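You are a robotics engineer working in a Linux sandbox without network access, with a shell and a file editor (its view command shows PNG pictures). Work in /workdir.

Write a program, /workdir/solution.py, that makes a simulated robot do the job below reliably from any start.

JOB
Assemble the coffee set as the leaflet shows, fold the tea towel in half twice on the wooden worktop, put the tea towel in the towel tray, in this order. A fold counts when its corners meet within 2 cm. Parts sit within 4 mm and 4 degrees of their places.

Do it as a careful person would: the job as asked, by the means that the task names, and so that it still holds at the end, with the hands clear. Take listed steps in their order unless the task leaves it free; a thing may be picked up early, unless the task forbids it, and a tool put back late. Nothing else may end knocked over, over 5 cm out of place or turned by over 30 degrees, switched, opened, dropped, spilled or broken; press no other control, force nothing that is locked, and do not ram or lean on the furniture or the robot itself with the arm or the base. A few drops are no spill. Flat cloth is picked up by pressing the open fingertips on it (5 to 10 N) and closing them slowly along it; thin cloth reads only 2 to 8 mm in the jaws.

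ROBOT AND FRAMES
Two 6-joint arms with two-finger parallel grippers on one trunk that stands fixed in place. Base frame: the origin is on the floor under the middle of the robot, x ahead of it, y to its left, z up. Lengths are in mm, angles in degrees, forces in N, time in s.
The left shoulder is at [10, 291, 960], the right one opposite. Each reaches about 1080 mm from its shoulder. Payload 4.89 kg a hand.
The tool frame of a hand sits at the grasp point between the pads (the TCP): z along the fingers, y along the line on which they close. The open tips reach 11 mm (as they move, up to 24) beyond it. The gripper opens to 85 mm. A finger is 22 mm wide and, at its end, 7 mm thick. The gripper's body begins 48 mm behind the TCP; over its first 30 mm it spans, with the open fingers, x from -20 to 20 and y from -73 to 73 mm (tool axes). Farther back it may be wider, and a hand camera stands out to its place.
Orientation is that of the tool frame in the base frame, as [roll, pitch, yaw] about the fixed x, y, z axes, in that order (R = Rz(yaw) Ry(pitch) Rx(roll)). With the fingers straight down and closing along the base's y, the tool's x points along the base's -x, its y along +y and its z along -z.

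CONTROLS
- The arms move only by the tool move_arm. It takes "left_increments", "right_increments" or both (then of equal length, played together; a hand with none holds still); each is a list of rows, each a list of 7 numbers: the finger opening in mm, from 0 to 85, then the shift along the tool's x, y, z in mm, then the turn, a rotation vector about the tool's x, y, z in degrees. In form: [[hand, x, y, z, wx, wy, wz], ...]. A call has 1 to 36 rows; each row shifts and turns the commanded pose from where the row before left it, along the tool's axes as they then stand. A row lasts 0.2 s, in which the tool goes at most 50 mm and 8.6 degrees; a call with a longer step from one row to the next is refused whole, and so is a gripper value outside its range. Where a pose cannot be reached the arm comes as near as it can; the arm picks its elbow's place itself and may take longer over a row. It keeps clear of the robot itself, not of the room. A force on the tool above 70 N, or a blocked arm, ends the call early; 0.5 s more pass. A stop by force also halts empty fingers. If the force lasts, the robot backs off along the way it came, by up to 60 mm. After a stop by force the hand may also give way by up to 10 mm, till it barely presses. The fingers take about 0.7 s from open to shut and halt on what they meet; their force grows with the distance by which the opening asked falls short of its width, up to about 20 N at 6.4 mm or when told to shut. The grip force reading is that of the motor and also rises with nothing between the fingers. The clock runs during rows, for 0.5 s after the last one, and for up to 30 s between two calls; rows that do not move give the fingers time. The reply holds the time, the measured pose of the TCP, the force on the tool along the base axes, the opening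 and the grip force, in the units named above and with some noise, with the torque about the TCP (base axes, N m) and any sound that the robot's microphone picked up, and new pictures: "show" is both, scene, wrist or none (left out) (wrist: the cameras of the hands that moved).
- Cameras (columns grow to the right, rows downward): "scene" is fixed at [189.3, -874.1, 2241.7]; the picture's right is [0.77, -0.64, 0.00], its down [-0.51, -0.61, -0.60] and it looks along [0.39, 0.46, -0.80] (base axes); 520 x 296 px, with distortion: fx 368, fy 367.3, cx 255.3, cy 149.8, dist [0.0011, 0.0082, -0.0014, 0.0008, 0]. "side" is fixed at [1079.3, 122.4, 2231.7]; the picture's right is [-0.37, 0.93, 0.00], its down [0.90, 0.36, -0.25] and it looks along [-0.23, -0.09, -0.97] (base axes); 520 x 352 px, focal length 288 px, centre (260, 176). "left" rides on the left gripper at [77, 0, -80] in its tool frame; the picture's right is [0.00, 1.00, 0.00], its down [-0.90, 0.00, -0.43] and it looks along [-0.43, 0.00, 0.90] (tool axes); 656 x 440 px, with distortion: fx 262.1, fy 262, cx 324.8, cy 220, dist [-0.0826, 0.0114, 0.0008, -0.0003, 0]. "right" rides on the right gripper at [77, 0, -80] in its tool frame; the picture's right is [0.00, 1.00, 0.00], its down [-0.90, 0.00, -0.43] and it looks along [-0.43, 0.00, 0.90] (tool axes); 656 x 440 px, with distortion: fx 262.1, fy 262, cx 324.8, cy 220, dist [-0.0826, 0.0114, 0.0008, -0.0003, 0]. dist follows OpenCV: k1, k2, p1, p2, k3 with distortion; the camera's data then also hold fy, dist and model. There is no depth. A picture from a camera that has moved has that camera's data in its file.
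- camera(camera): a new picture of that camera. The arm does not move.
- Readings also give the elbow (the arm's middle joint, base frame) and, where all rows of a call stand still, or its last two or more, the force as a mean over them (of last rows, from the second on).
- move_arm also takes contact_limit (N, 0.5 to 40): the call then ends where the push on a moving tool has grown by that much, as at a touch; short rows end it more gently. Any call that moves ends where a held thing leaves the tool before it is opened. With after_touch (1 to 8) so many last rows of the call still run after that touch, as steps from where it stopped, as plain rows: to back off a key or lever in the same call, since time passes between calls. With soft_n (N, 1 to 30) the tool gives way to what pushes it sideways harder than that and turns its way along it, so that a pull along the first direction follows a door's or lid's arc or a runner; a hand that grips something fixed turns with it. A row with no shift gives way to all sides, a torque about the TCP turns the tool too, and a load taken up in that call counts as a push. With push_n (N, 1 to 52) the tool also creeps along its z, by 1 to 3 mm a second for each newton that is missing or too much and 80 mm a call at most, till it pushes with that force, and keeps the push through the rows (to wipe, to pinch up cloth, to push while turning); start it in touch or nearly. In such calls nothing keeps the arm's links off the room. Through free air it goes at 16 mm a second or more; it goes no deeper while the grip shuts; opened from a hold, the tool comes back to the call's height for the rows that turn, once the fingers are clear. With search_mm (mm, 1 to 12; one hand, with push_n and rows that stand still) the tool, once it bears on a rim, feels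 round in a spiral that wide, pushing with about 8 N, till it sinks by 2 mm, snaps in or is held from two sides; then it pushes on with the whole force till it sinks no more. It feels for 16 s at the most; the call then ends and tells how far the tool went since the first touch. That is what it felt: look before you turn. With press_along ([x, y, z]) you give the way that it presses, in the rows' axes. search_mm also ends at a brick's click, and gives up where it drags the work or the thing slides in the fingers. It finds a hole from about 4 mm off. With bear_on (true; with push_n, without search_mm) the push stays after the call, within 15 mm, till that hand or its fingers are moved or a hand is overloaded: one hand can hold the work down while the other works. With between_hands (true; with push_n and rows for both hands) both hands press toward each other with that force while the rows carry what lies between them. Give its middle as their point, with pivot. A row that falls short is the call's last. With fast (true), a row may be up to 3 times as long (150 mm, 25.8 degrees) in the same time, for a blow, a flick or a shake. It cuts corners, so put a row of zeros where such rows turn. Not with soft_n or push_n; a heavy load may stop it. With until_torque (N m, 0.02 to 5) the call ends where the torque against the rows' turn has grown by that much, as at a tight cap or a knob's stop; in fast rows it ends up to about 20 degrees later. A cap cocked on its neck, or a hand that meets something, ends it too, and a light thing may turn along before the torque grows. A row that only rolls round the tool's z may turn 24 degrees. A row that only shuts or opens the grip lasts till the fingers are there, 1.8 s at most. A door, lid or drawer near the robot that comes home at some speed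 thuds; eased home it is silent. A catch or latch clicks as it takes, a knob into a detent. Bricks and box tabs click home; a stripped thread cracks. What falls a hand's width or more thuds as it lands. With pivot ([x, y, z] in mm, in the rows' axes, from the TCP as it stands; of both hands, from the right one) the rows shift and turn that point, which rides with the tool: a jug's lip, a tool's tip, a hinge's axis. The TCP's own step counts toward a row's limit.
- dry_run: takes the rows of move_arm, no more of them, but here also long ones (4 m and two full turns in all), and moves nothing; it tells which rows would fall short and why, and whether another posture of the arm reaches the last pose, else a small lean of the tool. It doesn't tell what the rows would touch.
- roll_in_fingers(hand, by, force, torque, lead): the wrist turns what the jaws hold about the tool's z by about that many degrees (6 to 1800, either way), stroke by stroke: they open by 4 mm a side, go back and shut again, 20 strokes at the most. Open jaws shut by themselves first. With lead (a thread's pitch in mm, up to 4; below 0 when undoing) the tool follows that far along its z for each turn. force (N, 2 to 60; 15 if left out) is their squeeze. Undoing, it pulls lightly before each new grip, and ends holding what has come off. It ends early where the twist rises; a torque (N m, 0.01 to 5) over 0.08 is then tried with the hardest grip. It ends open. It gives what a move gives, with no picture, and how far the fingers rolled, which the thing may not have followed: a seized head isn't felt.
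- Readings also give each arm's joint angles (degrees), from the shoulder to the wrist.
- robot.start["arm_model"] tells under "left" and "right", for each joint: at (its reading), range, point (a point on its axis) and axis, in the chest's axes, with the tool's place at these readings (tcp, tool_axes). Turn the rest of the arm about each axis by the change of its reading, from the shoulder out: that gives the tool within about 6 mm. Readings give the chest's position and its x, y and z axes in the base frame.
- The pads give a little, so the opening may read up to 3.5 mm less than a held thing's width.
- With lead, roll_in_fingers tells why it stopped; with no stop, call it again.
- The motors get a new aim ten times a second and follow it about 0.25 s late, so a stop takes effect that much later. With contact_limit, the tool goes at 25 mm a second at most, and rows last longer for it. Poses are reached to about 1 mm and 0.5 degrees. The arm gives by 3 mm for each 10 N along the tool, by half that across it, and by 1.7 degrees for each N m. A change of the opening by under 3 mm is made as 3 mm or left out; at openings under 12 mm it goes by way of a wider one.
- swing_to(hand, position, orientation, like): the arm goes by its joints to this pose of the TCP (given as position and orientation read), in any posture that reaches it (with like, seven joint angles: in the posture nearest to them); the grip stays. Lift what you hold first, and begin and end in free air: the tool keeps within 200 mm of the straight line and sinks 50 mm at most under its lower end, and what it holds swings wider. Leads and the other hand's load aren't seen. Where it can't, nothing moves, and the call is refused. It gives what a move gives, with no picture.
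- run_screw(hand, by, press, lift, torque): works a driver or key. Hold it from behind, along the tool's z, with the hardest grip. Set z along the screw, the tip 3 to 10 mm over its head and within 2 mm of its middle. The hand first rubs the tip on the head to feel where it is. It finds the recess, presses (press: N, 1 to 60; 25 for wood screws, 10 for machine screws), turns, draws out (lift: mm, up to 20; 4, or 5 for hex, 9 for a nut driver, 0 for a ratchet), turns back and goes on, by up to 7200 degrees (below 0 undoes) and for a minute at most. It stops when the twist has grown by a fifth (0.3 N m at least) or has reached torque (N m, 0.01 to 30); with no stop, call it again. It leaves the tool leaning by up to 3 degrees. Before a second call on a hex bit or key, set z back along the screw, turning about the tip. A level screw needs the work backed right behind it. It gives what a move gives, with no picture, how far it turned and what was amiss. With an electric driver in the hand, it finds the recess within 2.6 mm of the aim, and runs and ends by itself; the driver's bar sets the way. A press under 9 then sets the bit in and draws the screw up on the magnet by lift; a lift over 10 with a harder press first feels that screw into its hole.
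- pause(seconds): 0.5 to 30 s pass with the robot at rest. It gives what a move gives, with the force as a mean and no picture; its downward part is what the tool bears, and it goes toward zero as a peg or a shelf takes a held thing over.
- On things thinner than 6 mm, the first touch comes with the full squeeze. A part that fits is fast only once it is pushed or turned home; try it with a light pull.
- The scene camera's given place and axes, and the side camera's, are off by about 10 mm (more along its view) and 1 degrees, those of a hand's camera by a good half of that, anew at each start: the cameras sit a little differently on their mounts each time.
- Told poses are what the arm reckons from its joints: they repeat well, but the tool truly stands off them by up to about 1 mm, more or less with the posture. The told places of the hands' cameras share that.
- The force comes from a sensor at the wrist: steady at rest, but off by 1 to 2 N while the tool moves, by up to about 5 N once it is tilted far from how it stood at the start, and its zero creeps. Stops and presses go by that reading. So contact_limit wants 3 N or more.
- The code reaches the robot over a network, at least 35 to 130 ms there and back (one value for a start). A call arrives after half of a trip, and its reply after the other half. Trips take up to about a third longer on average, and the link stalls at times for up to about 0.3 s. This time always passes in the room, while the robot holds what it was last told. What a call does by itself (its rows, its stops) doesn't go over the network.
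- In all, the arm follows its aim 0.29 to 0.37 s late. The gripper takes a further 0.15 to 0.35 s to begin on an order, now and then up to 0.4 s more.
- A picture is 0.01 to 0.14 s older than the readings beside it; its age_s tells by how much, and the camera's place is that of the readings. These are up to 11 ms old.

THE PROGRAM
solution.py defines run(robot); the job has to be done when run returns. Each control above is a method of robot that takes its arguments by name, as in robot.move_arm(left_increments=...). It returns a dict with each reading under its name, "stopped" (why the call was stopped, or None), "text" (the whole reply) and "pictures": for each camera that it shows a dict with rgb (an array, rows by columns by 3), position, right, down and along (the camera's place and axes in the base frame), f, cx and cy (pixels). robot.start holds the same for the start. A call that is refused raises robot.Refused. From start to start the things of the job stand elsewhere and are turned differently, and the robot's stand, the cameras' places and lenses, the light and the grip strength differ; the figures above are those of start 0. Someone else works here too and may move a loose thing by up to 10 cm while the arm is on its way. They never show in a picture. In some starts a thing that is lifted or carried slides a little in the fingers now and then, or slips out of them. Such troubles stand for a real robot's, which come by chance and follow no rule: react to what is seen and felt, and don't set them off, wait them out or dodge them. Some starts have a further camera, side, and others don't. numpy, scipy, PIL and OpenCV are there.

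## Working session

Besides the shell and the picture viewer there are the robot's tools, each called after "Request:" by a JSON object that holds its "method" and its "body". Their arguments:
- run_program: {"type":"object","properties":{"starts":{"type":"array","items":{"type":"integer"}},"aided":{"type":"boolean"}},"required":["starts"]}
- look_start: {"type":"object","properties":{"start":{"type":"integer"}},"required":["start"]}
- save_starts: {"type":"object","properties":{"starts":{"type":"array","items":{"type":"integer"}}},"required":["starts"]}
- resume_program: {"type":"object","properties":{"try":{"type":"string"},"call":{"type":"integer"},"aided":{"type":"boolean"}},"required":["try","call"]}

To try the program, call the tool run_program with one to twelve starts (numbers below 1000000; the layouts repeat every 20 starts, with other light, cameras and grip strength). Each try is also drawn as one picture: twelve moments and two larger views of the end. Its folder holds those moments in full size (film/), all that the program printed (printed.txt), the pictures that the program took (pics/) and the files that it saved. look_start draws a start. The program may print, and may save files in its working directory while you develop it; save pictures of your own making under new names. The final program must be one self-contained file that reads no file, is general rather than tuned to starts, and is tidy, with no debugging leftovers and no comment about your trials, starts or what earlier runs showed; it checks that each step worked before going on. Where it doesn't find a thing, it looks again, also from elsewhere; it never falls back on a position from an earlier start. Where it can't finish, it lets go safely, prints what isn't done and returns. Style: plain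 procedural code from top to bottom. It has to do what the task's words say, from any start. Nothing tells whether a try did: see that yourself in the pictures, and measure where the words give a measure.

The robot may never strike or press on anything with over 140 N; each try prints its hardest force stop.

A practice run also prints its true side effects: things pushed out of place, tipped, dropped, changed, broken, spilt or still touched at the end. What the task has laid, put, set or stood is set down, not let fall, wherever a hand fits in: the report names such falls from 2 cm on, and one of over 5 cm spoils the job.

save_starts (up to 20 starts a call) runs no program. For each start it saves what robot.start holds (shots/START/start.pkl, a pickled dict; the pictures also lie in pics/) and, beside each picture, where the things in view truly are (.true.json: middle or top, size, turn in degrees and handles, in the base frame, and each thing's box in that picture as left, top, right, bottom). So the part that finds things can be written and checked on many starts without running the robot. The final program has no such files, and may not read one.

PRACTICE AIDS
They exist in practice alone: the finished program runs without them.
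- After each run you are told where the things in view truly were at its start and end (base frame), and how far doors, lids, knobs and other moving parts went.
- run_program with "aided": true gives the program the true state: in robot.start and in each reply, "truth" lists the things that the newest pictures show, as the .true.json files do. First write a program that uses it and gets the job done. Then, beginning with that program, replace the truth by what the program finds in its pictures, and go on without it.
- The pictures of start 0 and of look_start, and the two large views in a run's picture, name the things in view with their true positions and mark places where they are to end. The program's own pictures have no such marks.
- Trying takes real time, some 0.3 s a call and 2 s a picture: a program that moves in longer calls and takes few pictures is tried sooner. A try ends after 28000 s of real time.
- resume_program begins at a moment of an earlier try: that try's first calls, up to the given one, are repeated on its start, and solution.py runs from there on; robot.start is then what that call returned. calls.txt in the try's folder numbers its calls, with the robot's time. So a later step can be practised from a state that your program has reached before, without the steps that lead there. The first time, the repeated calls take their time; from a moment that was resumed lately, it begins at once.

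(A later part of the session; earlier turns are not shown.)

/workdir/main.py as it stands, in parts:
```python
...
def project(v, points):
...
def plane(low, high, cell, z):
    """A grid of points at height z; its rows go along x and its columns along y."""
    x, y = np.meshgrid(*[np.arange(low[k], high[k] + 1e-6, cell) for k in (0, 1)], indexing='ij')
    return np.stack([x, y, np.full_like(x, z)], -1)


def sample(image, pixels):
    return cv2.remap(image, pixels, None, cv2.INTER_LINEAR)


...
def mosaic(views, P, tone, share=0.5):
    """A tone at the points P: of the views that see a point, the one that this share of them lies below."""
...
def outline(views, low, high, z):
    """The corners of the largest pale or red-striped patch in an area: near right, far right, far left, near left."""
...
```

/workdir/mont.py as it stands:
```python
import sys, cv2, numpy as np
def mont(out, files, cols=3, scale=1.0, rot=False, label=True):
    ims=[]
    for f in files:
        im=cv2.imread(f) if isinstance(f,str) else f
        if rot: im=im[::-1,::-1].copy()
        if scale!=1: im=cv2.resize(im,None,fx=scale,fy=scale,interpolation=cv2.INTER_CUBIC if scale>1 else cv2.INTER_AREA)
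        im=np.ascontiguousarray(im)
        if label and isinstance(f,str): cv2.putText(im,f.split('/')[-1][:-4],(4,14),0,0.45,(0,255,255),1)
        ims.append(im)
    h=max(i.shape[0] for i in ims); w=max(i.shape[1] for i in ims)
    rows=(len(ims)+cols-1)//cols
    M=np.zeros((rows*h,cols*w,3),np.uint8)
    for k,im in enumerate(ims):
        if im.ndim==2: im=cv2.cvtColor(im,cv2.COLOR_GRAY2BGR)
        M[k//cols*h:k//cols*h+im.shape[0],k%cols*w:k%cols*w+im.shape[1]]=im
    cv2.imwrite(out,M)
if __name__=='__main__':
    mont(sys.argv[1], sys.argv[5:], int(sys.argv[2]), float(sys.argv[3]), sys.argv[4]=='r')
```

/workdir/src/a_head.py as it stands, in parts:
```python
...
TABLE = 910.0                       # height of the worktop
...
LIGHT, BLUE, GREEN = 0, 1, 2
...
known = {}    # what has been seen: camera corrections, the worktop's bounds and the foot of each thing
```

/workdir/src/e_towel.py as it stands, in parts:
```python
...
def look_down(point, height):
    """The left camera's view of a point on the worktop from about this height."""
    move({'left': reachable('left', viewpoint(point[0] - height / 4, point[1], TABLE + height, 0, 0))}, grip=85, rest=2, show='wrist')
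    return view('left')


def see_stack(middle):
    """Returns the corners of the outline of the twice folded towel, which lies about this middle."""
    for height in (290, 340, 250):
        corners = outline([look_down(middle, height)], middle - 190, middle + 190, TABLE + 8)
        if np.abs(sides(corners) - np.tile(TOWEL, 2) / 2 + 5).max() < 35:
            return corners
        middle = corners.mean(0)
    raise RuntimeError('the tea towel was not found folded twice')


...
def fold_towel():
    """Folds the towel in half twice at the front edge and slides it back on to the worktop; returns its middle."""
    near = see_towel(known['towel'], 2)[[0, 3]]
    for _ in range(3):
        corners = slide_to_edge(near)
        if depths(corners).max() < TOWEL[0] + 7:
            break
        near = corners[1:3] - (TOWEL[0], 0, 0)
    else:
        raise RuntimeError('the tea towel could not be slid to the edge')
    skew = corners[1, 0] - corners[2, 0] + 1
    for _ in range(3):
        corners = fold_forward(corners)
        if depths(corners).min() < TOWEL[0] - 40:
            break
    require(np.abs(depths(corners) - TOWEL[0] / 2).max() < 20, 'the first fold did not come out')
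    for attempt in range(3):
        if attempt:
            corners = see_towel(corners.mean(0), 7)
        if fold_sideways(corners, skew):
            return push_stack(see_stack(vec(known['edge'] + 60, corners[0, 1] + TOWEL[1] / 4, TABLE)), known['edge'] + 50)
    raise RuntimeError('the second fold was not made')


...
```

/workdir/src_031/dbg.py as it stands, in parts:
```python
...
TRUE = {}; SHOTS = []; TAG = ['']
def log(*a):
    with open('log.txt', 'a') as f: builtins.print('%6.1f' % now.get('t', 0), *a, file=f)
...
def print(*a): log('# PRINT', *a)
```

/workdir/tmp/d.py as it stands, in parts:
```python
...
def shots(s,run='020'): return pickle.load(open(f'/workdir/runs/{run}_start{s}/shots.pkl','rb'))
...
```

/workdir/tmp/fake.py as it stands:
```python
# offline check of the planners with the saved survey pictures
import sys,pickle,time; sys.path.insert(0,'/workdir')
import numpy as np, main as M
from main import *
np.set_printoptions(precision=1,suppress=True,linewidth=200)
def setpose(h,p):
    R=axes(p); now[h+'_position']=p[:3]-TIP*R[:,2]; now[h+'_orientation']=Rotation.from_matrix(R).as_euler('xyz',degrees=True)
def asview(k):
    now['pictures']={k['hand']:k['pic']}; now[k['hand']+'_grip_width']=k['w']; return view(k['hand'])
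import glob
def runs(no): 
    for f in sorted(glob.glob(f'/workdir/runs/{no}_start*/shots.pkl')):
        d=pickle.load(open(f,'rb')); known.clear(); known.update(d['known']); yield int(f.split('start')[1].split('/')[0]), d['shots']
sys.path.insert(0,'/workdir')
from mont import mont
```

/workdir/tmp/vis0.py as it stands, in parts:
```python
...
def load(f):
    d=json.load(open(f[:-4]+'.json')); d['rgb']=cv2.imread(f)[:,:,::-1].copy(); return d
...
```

```bash
cd /workdir; cat tmp/t14.py; python3 - <<'E'
import pickle
for s in (750,752):
    d=pickle.load(open(f'runs/038_start{s}/shots.pkl','rb'))
    print(s,[(i,x['tag'],x['hand']) for i,x in enumerate(d['shots'])][-9:], d['known']['edge'])
E
sed -n '/see_towel/,$p' runs/038_start744/log.txt | cut -c1-220
```

```text
from fake import *
import sys
ims=[]
want=[int(a) for a in sys.argv[2].split(',')]
for no,shots in runs(sys.argv[1]):
    if no not in want: continue
    S=[k for k in shots if k['tag'].startswith('see_stack')]
    for j in sys.argv[3].split(','):
        if int(j)>=len(S): continue
        k=S[int(j)]
        v=asview(k); c=np.array(k['truth']['tea towel']['own_corners'],float)
        lo=np.r_[c[0,0]-40, c[0,1]-40]
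        P=plane(lo,lo+(240,290),0.7,TABLE+14)
        im=sample(v['rgb'],project(v,P)).copy()
        for j,q in enumerate(c): cv2.circle(im,tuple(np.int32((q[:2]-lo)[::-1]/0.7)),2,[(255,0,0),(0,200,0),(0,0,255),(255,0,255)][j],-1)
        im=im[::-1,::-1,::-1].copy(); cv2.putText(im,str(no),(4,14),0,0.5,(0,255,255),1); ims.append(im)
mont('m.png',ims,int(sys.argv[4]) if len(sys.argv)>4 else 3)
750 [(30, 'see_towel ', 'left'), (31, 'see_towel ', 'right'), (32, 'see_towel ', 'left'), (33, 'see_towel ', 'right'), (34, 'see_stack ', 'left'), (35, 'see_tray ', 'left'), (36, 'see_stack ', 'left'), (37, 'see_stack ', 'left'), (38, 'see_stack ', 'left')] 573.0
752 [(31, 'see_towel ', 'right'), (32, 'see_towel ', 'left'), (33, 'see_towel ', 'right'), (34, 'see_stack ', 'left'), (35, 'see_tray ', 'left'), (36, 'see_tray ', 'left'), (37, 'see_stack ', 'left'), (38, 'see_stack ', 'left'), (39, 'see_stack ', 'left')] 575.0
 170.5 # see_towel -> (714,-103) (958,-98) (958,296) (722,297) cpu 0.2 TRUE (712,-104,1) (1013,-107,1) (1022,296,1) (721,298,1)
 185.2 # see_towel -> (563,-107) (846,-105) (844,296) (563,292) cpu 0.3 TRUE (561,-112,-26) (845,-107,1) (842,296,1) (557,290,-26)
 199.5 # pinch [left,right] 36 -> True cpu 0.0 [2.1, 2.1]
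 204.6 # carry -> True cpu 0.0 
 213.3 # see_towel -> (562,-106) (705,-105) (699,299) (553,287) cpu 0.2 TRUE c0(-13,-113,-5) c1(+1,+5,7) c3(-15,289,-5) c2-c3(-7,+0,5) top 16 MAX 7
 224.5   play take_hems  True None ('right', '[573.6 273.5 913.2  87.9   0.2  89.9]', 'to', '[573.  273.1 913.   88.    0.   90. ]', 'F', [-0.9, 1.7, -0.1], 'w', 50.0)
 226.4 # take_hems -> True cpu 0.0 2.4
 232.5 # pinch [left] 30 -> True cpu 0.0 [2.1]
 240.0 # carry -> True cpu 0.0 
 252.0 # fold_sideways -> True cpu 0.1 
 255.7 # see_stack -> (547,-119) (694,-131) (706,84) (543,81) cpu 0.1 TRUE c0(-5,-106,-4) c1(-6,+4,4) c2(-16,-14,-12) c3(-21,-10,4) top 18 MAX 23
 269.7 # see_tray -> None cpu 0.0 ('[830.  444.3 910. ]', '-0.9', [819.0, 444.0, 925.0], -91.0)
 274.7 # see_stack -> (626,-124) (772,-132) (785,84) (620,83) cpu 0.1 TRUE c0(72,-106,1) c1(-3,+4,8) c2(-18,-18,1) c3(-19,-9,8) top 17 MAX 27
 280.1   play  True None ('left', '[703.8  79.8 917.7   0.4   0.1   0.1]', 'to', '[703.2  78.8 917.    0.    0.    0. ]', 'F', [-0.1, -0.1, -0.1], 'w', 38.1)
 284.2 # pinch [left] 38 -> True cpu 0.0 [6.6]
 299.8 # see_stack -> (701,341) (872,325) (879,542) (714,542) cpu 0.1 TRUE c0(164,347,5) c1(-6,+3,9) c2(-15,-15,5) c3(-18,-2,15) top 24 MAX 21
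 299.8 # is_in_tray -> True cpu 0.1 
 303.2 # over
```

```bash
cd /workdir/tmp; cat fake.py; python3 - <<'E'
from fake import *
import pickle
ims=[]
for s in (750,752):
    d=pickle.load(open(f'../runs/038_start{s}/shots.pkl','rb'))
    S=[k for k in d['shots'] if k['tag'].startswith('see_stack')]
    for k in S[1:]:
        ims.append(k['pic']['rgb'][...,::-1].copy())
mont('m.png',ims,3)
E
```

```text
# offline check of the planners with the saved survey pictures
import sys,pickle,time; sys.path.insert(0,'/workdir')
import numpy as np, main as M
from main import *
np.set_printoptions(precision=1,suppress=True,linewidth=200)
def setpose(h,p):
    R=axes(p); now[h+'_position']=p[:3]-TIP*R[:,2]; now[h+'_orientation']=Rotation.from_matrix(R).as_euler('xyz',degrees=True)
def asview(k):
    now['pictures']={k['hand']:k['pic']}; now[k['hand']+'_grip_width']=k['w']; return view(k['hand'])
import glob
def runs(no): 
    for f in sorted(glob.glob(f'/workdir/runs/{no}_start*/shots.pkl')):
        d=pickle.load(open(f,'rb')); known.clear(); known.update(d['known']); yield int(f.split('start')[1].split('/')[0]), d['shots']
sys.path.insert(0,'/workdir')
from mont import mont
```

View /workdir/tmp/m.png

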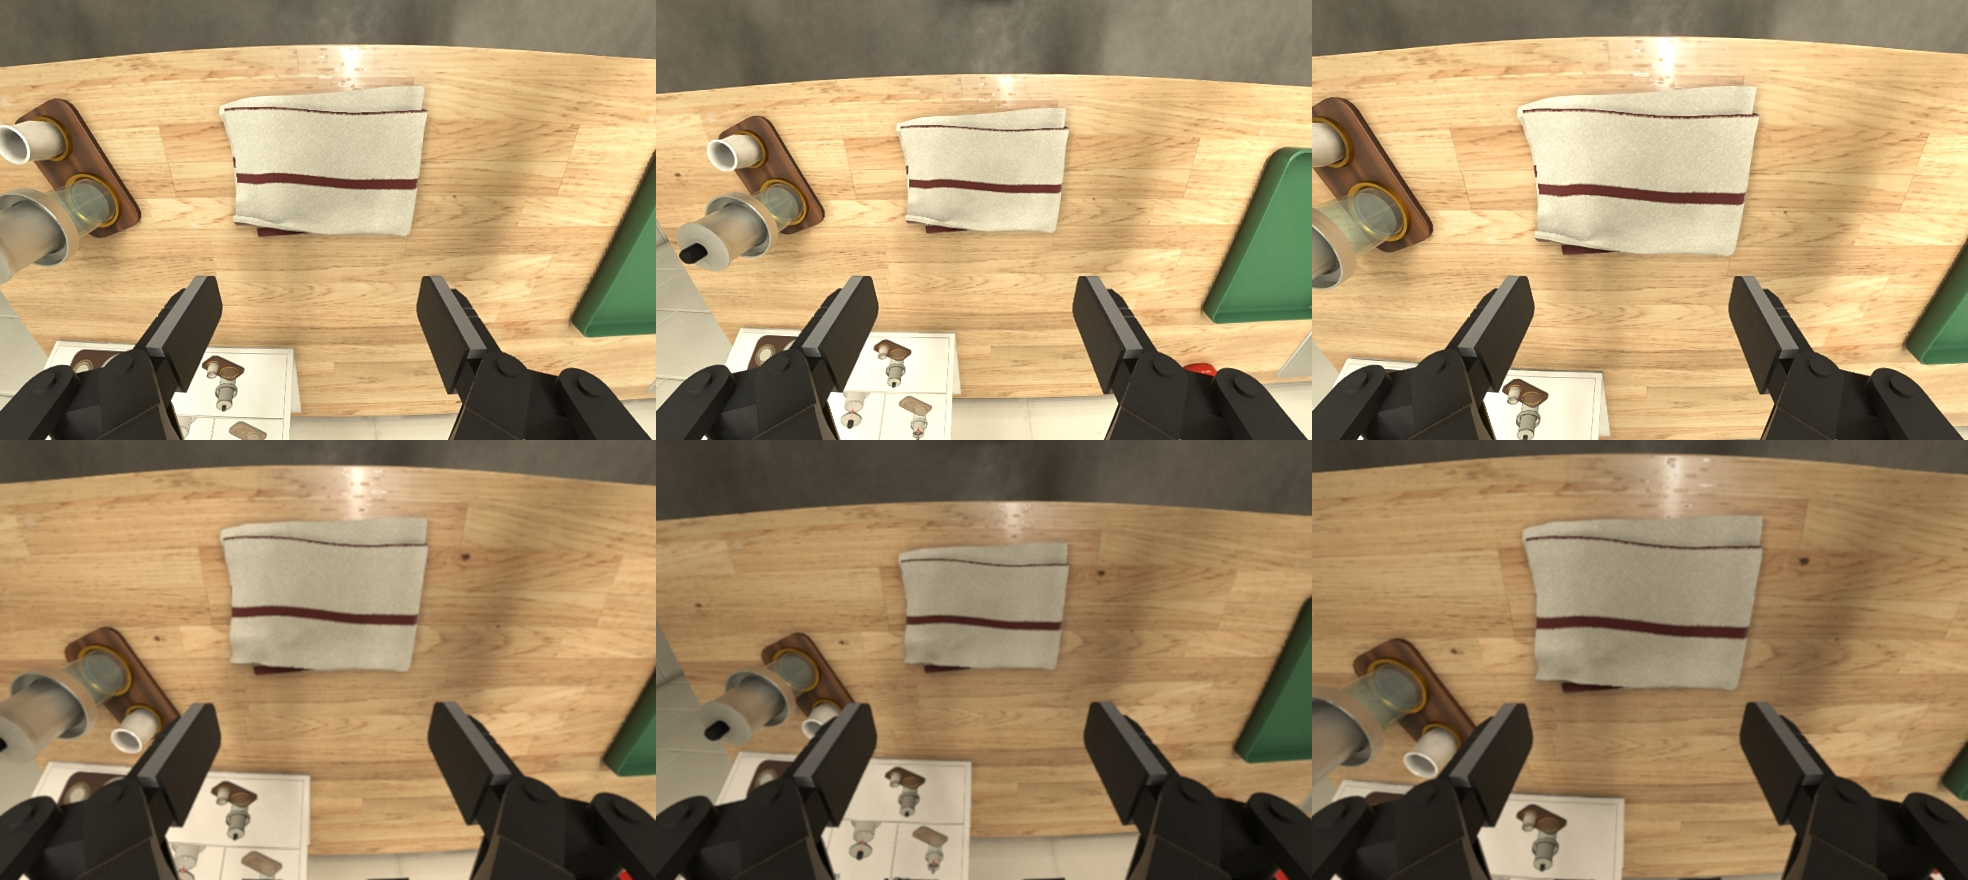

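```bash
cd /workdir/tmp; cat > t20.py <<'E'
from fake import *
import sys
ims=[]
want=[int(a) for a in sys.argv[2].split(',')]
for no,shots in runs(sys.argv[1]):
    if no not in want: continue
    S=[k for k in shots if k['tag'].startswith('see_stack')]
    for k in S[1:3]:
        v=asview(k); c=np.array(k['truth']['tea towel']['centre'],float)
        P=plane(c-190,c+190,1,TABLE+8)
        light, blue, green = (np.nan_to_num(mosaic([v], P, tone, 0)) for tone in (LIGHT, BLUE, GREEN))
        pale = (blue > 0.19) & (green < 0.12) & ((light > -0.15) | (P[..., 0] > known['edge'] + 4))
        im=sample(v['rgb'],project(v,P))[...,::-1].copy()
        f=lambda a: cv2.cvtColor(np.uint8(np.clip(a,0,255)),cv2.COLOR_GRAY2BGR)
        for a in (im,f(pale*255),f(blue*400+60),f(light*300+128)): ims.append(a[::-1,::-1].copy())
        print(no, outline([v],c-190,c+190,TABLE+8)[:,:2].round().tolist())
mont('m.png',ims,4)
E
python3 t20.py 038 750,752
```

```text
750 [[623.0, -125.0], [760.0, -126.0], [776.0, 81.0], [583.0, 61.0]]
750 [[624.0, -125.0], [760.0, -126.0], [776.0, 81.0], [580.0, 73.0]]
752 [[627.0, -122.0], [774.0, -128.0], [782.0, 80.0], [578.0, 60.0]]
752 [[626.0, -121.0], [774.0, -128.0], [783.0, 80.0], [578.0, 60.0]]
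```

View /workdir/tmp/m.png

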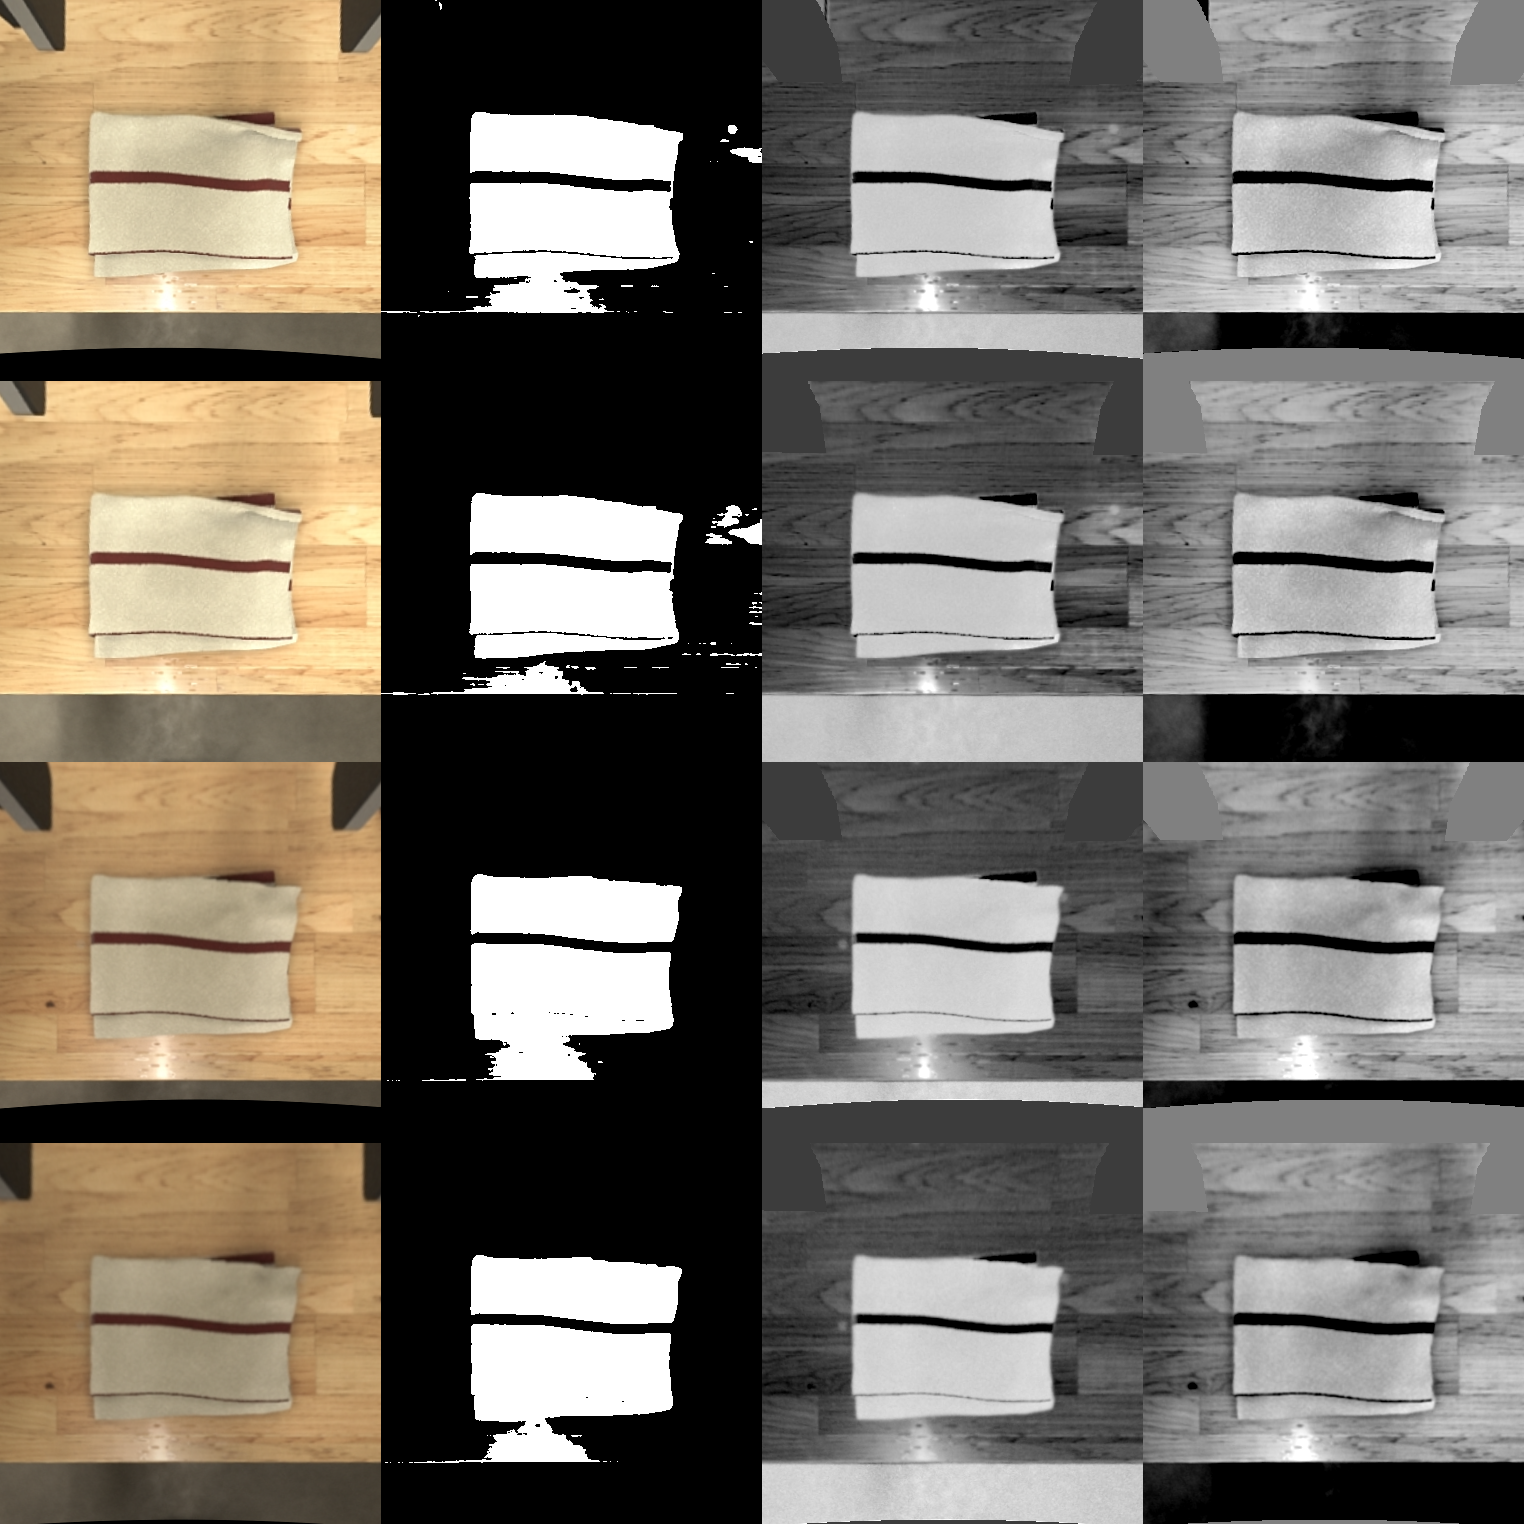

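```bash
cd /workdir; cat > tmp/tab.py <<'E'
import re,glob,sys,pickle,numpy as np
np.set_printoptions(precision=1,suppress=True,linewidth=200)
rows=[]
for run in sys.argv[1:]:
  for f in sorted(glob.glob(f'runs/{run}_start*/log.txt')):
    L=open(f).read(); no=int(re.search(r'start(\d+)',f).group(1))
    edge=float(re.search(r'find_front_edge -> ([\d.]+)',L).group(1))
    tw=re.findall(r'see_towel -> (.*?) cpu.*TRUE (.*)',L)
    num=lambda s:[int(x) for x in re.findall(r'(?<![c\d])[-+]?\d+',re.sub(r'c\d(-c\d)?','',s))]
    if len(tw)<3: continue
    seen=np.array(num(tw[-2][0])).reshape(4,2); t=np.array(num(tw[-2][1]))[:12].reshape(4,3)
    f1=num(tw[-1][1])
    w=re.findall(r'pinch \[left\] 30 -> \w+ cpu \S+ \[([\d.]+)',L); h=re.findall(r'take_hems -> \w+ cpu \S+ ([\d.]+)',L)
    st=[num(s) for s in re.findall(r'see_stack -> .*TRUE (.*)',L)]
    if not st: continue
    g=lambda s:' '.join('(%+3d,%+3d)'%(s[k],s[k+1]) for k in (3,6,9))+' M%2d'%s[-1]
    print(run,no,'E%d'%edge,'sk%+d/%+d'%(seen[1,0]-seen[2,0],t[1,0]-t[2,0]),'f1 c0x%+d c3x%+d c23x%+d'%(f1[0],f1[6],f1[9]),'w',w[-1],h[-1],'dc0(%+d,%+d)'%(st[0][0]-f1[0],st[0][1]-f1[1]),'|',g(st[0]),'|',g(st[-1]) if len(st)>2 else '')
    rows.append([st[0][k] for k in (3,4,6,7,9,10)]+([st[-1][k] for k in (3,4,6,7,9,10)] if len(st)>2 else [np.nan]*6))
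r=np.array(rows); print(np.nanmean(r,0)); print(np.nanstd(r,0))
E
python3 tmp/tab.py 037; python3 tmp/tab.py 038; python3 tmp/tab.py 035
```

```text
037 640 E574 sk+3/+3 f1 c0x-12 c3x-13 c23x-4 w 4.8 2.5 dc0(+2,+3) | ( -5, +1) (-10,-12) ( -8, -8) M16 | ( +5, +4) ( -1,-11) ( +5, +1) M16
037 642 E574 sk+0/+0 f1 c0x-13 c3x-11 c23x-6 w 3.2 2.1 dc0(-1,+6) | ( -2, +2) ( -9, -7) ( -5, -9) M11 | ( +7, +5) ( +4,-11) ( +4, +4) M16
037 660 E575 sk+4/+3 f1 c0x-13 c3x-14 c23x-6 w 2.8 2.5 dc0(+2,-5) | ( -4, +2) (-12, -1) (-15, +8) M17 | ( +4, +3) ( -4, +4) ( -8,+18) M20
037 662 E573 sk+2/+3 f1 c0x-11 c3x-13 c23x-4 w 8.1 2.3 dc0(+3,-2) | ( -6, +5) (-12, -4) (-13, +1) M13 | ( +3, +7) ( -1, +2) ( +2,+12) M12
037 666 E574 sk+3/+4 f1 c0x-12 c3x-14 c23x-4 w 4.7 2.3 dc0(+2,+4) | ( -4, +2) (-11, -8) ( -9, -4) M14 | ( +4, +4) ( -2, +4) ( +4,+11) M12
037 680 E573 sk+2/+3 f1 c0x-14 c3x-13 c23x-2 w 8.1 2.4 dc0(+2,-11) | ( -7, +5) ( -1, +1) ( -5, +8) M 9 | ( +0, +8) ( +7, +1) ( +5,+12) M13
037 682 E574 sk+0/+0 f1 c0x-13 c3x-13 c23x-1 w 4.5 2.4 dc0(+3,+0) | ( -2, +3) ( -9, -1) ( -6, +0) M 9 | ( +6, +5) ( -1, +5) ( +4,+12) M13
037 686 E573 sk+2/+2 f1 c0x-12 c3x-13 c23x-7 w 7.6 2.5 dc0(+6,-6) | ( -7, +3) (-15, -3) (-14, -1) M15 | ( +2, +4) ( -3, +5) ( +3,+14) M14
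037 700 E575 sk+6/+5 f1 c0x-13 c3x-15 c23x-9 w 2.1 2.5 dc0(+6,+4) | ( -6, +2) (-18, -4) (-13, -2) M18 | ( +2, +2) ( -5, +1) ( +0,+15) M15
037 702 E575 sk+1/+1 f1 c0x-13 c3x-14 c23x-5 w 7.8 2.5 dc0(+1,+0) | ( -2, +2) (-14, +5) ( -6, -3) M15 | ( +5, +3) ( -2, +3) ( +7, +8) M11
037 706 E575 sk+2/+2 f1 c0x-12 c3x-14 c23x-4 w 7.6 2.4 dc0(-4,+3) | ( -3, +4) ( -7, +6) ( -2, +1) M 9 | ( +1, +6) ( +0, -2) ( +2,+11) M13
037 726 E576 sk+2/+2 f1 c0x-15 c3x-14 c23x-4 w 8.4 2.4 dc0(+2,-7) | ( -2, +3) ( -8, -2) ( -5, +6) M 9 | ( +8, +4) ( +2, +2) ( +6,+14) M15
[ -4.2   2.8 -10.5  -2.5  -8.4  -0.2   3.9   4.6  -0.5   0.2   2.8  11. ]
[1.9 1.2 4.2 4.9 4.1 5.3 2.3 1.7 3.3 5.4 3.7 4.5]
038 741 E575 sk+3/+4 f1 c0x-12 c3x-15 c23x-5 w 3.1 2.3 dc0(+2,+4) | ( -5, +4) (-11, -1) ( -4, -6) M11 | ( -6, +8) ( -9,-10) ( -3, -2) M18
038 743 E574 sk+6/+6 f1 c0x-10 c3x-14 c23x-7 w 4.3 2.4 dc0(+4,-6) | ( -6, +5) ( -9, -3) ( -9, -4) M10 | ( +4, +4) ( -2, +4) ( +2,+10) M10
038 744 E575 sk+2/+3 f1 c0x-13 c3x-15 c23x-7 w 2.1 2.4 dc0(+8,+7) | ( -6, +4) (-16,-14) (-21,-10) M23 | ( -6, +3) (-15,-15) (-18, -2) M21
038 745 E573 sk+3/+4 f1 c0x-11 c3x-11 c23x-8 w 4.4 2.3 dc0(+3,+0) | ( -6, +2) (-13, -8) (-10, -7) M15 | ( -3,+10) (-14, -1) ( -9, +4) M16
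038 748 E575 sk+0/+1 f1 c0x-13 c3x-14 c23x-6 w 5.5 2.5 dc0(+2,+7) | ( -6, +3) (-14, +3) ( -6, -5) M14 | ( +1, +5) ( -8, +8) ( -1, +8) M11
038 749 E625 sk+2/+2 f1 c0x-14 c3x-13 c23x-9 w 2.4 2.4 dc0(+7,-1) | ( -8, +3) (-17, -5) (-16, -1) M18 | ( -7, +7) (-17, +7) (-13,+13) M18
038 750 E573 sk+2/+2 f1 c0x-12 c3x-13 c23x-6 w 7.5 2.4 dc0(+4,-6) | ( -7, +4) (-10, -8) (-11, -3) M13 | 
038 751 E624 sk+2/+2 f1 c0x-12 c3x-12 c23x-6 w 2.7 2.3 dc0(+4,+0) | ( -7, +2) (-14, -9) (-13, -3) M17 | ( -2, +8) (-12, -4) (-14, +8) M16
038 752 E575 sk+3/+3 f1 c0x-13 c3x-12 c23x-6 w 4.5 2.6 dc0(+5,-10) | ( -5, +3) (-14, +0) ( -9, +2) M14 | 
038 753 E574 sk+3/+3 f1 c0x-11 c3x-14 c23x-2 w 7.7 2.6 dc0(+2,-2) | ( +0, +4) (-10, -2) ( -6, +0) M12 | ( +9, +4) ( +3, +0) ( +7,+11) M13
038 757 E575 sk+1/+0 f1 c0x-13 c3x-14 c23x-4 w 4.9 2.4 dc0(+2,-2) | ( -2, +3) (-12, -4) ( -7, -4) M13 | ( +2, +5) ( -4, +6) ( +2,+13) M13
038 759 E576 sk+0/-1 f1 c0x-13 c3x-14 c23x+2 w 8.1 2.3 dc0(+2,+0) | ( -2, +4) ( -9, -1) ( -6, -4) M 9 | ( -2,+10) ( -9, -3) (-10, +7) M15
[ -5.    3.4 -12.4  -4.3  -9.8  -3.8  -1.    6.4  -8.7  -0.8  -5.7   7. ]
[2.3 0.9 2.6 4.5 4.7 3.1 4.8 2.4 5.9 7.1 7.8 5.2]
035 501 E574 sk+0/-1 f1 c0x-13 c3x-13 c23x-1 w 8.4 2.4 dc0(+2,-13) | ( -1, +3) ( -7, +0) ( -7, +4) M 8 | ( +8, +5) ( +3, +5) ( +2,+15) M15
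035 503 E574 sk+5/+4 f1 c0x-13 c3x-14 c23x-3 w 7.8 2.5 dc0(+3,-5) | ( -6, +5) ( -6,-10) ( -4, -4) M15 | ( +1, +5) ( +8, -1) (+11,+10) M15
035 504 E573 sk+3/+4 f1 c0x-12 c3x-12 c23x-7 w 3.1 2.4 dc0(+1,-13) | ( -3, +2) ( -9, -1) ( -3, +3) M 9 | ( +7, +3) ( -1, +4) ( +3,+17) M17
035 505 E574 sk+1/-1 f1 c0x-13 c3x-12 c23x-9 w 2.3 2.3 dc0(+5,-2) | ( +0, +1) (-17,-11) ( -8,-13) M21 | ( +1, +0) (-10,-10) ( +1, -9) M15
035 507 E575 sk+4/+3 f1 c0x-13 c3x-15 c23x-7 w 4.8 2.4 dc0(+2,-7) | ( -2, +3) (-10, -2) ( -3, -3) M10 | ( +4, +5) ( -4, +3) ( +5, +5) M 9
035 508 E574 sk+1/+2 f1 c0x-12 c3x-14 c23x-4 w 3.2 2.3 dc0(+2,-3) | ( -5, +4) (-10, -6) ( -6, -8) M12 | ( -5,+11) (-12, +0) ( -4, +2) M13
035 509 E624 sk+2/+2 f1 c0x-13 c3x-7 c23x-10 w 8.2 2.4 dc0(+2,-15) | ( -5, +2) (-10, -2) ( -3, +3) M10 | ( +4, +3) ( -2, +4) ( +0,+20) M20
035 511 E625 sk+2/+3 f1 c0x-13 c3x-10 c23x-11 w 2.5 2.5 dc0(+4,-4) | ( -6, +2) (-14, -9) ( -7, -5) M17 | ( -5, +3) (-12, +0) ( -6, +8) M12
035 513 E573 sk+2/+2 f1 c0x-12 c3x-11 c23x-9 w 1.9 2.4 dc0(+7,-1) | ( -3, +2) (-17,-11) ( -9,-10) M20 | ( -2, +3) ( -9, -8) ( -6, +3) M13
035 515 E575 sk+0/+1 f1 c0x-14 c3x-15 c23x-2 w 8.0 2.3 dc0(-1,-10) | ( -4, +4) ( -7, +6) ( -2, +2) M 9 | ( +6, +2) ( +4, +1) ( +9,+11) M14
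035 517 E574 sk+3/+1 f1 c0x-15 c3x-15 c23x-1 w 8.5 2.3 dc0(-3,-7) | ( -2, +2) ( +0, +2) ( +4, -2) M 7 | ( +6, +5) (+11, +0) (+10, +8) M13
035 519 E574 sk+2/+1 f1 c0x-12 c3x-13 c23x-6 w 3.7 2.4 dc0(+0,-4) | ( -2, +4) ( -9, +0) ( -2, -5) M 9 | ( -2,+12) ( -8, -9) ( -3, -1) M22
[-3.2  2.8 -9.7 -3.7 -4.2 -3.2  1.9  4.8 -2.7 -0.9  1.8  7.4]
[1.9 1.1 4.6 5.4 3.4 5.2 4.4 3.3 7.5 5.  5.8 7.8]
```

```bash
cd /workdir; ls runs/035_start501 | head -20; grep -n "skew" runs/035_start501/*.py 2>/dev/null | head; python3 - <<'E'
def sub(f,a,b):
    s=open(f).read(); assert a in s,(f,a); open(f,'w').write(s.replace(a,b))
sub('src/e_towel.py','''    """Returns the corners of the outline of the twice folded towel, which lies about this middle."""
    for height in (290, 340, 250):
        corners = outline([look_down(middle, height)], middle - 190, middle + 190, TABLE + 8)
''','''    """Returns the corners of the twice folded towel about this middle, seen from two sides to tell it from glare."""
    for aside, height in ((55, 290), (95, 340), (70, 270)):
        views = [look_down(middle + (0, y, 0), height) for y in (aside, -aside)]
        corners = outline(views, middle - 190, middle + 190, TABLE + 8)
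''')
sub('src/e_towel.py',"skew = corners[1, 0] - corners[2, 0] + 1","skew = corners[1, 0] - corners[2, 0] + 7")
E
./mk.sh src/dbg.py src/dbg2.py
```

```text
calls.txt
film
film.png
log.txt
pics
printed.txt
shots.pkl
solution.py
859:def fold_sideways(corners, skew):
871:        goal = {hand: (p[0] + skew, right + left - p[1] - SIDE_OVER) for hand, p in start.items()}
908:    skew = corners[1, 0] - corners[2, 0] + 1
917:        if fold_sideways(corners, skew):
982 main.py
```

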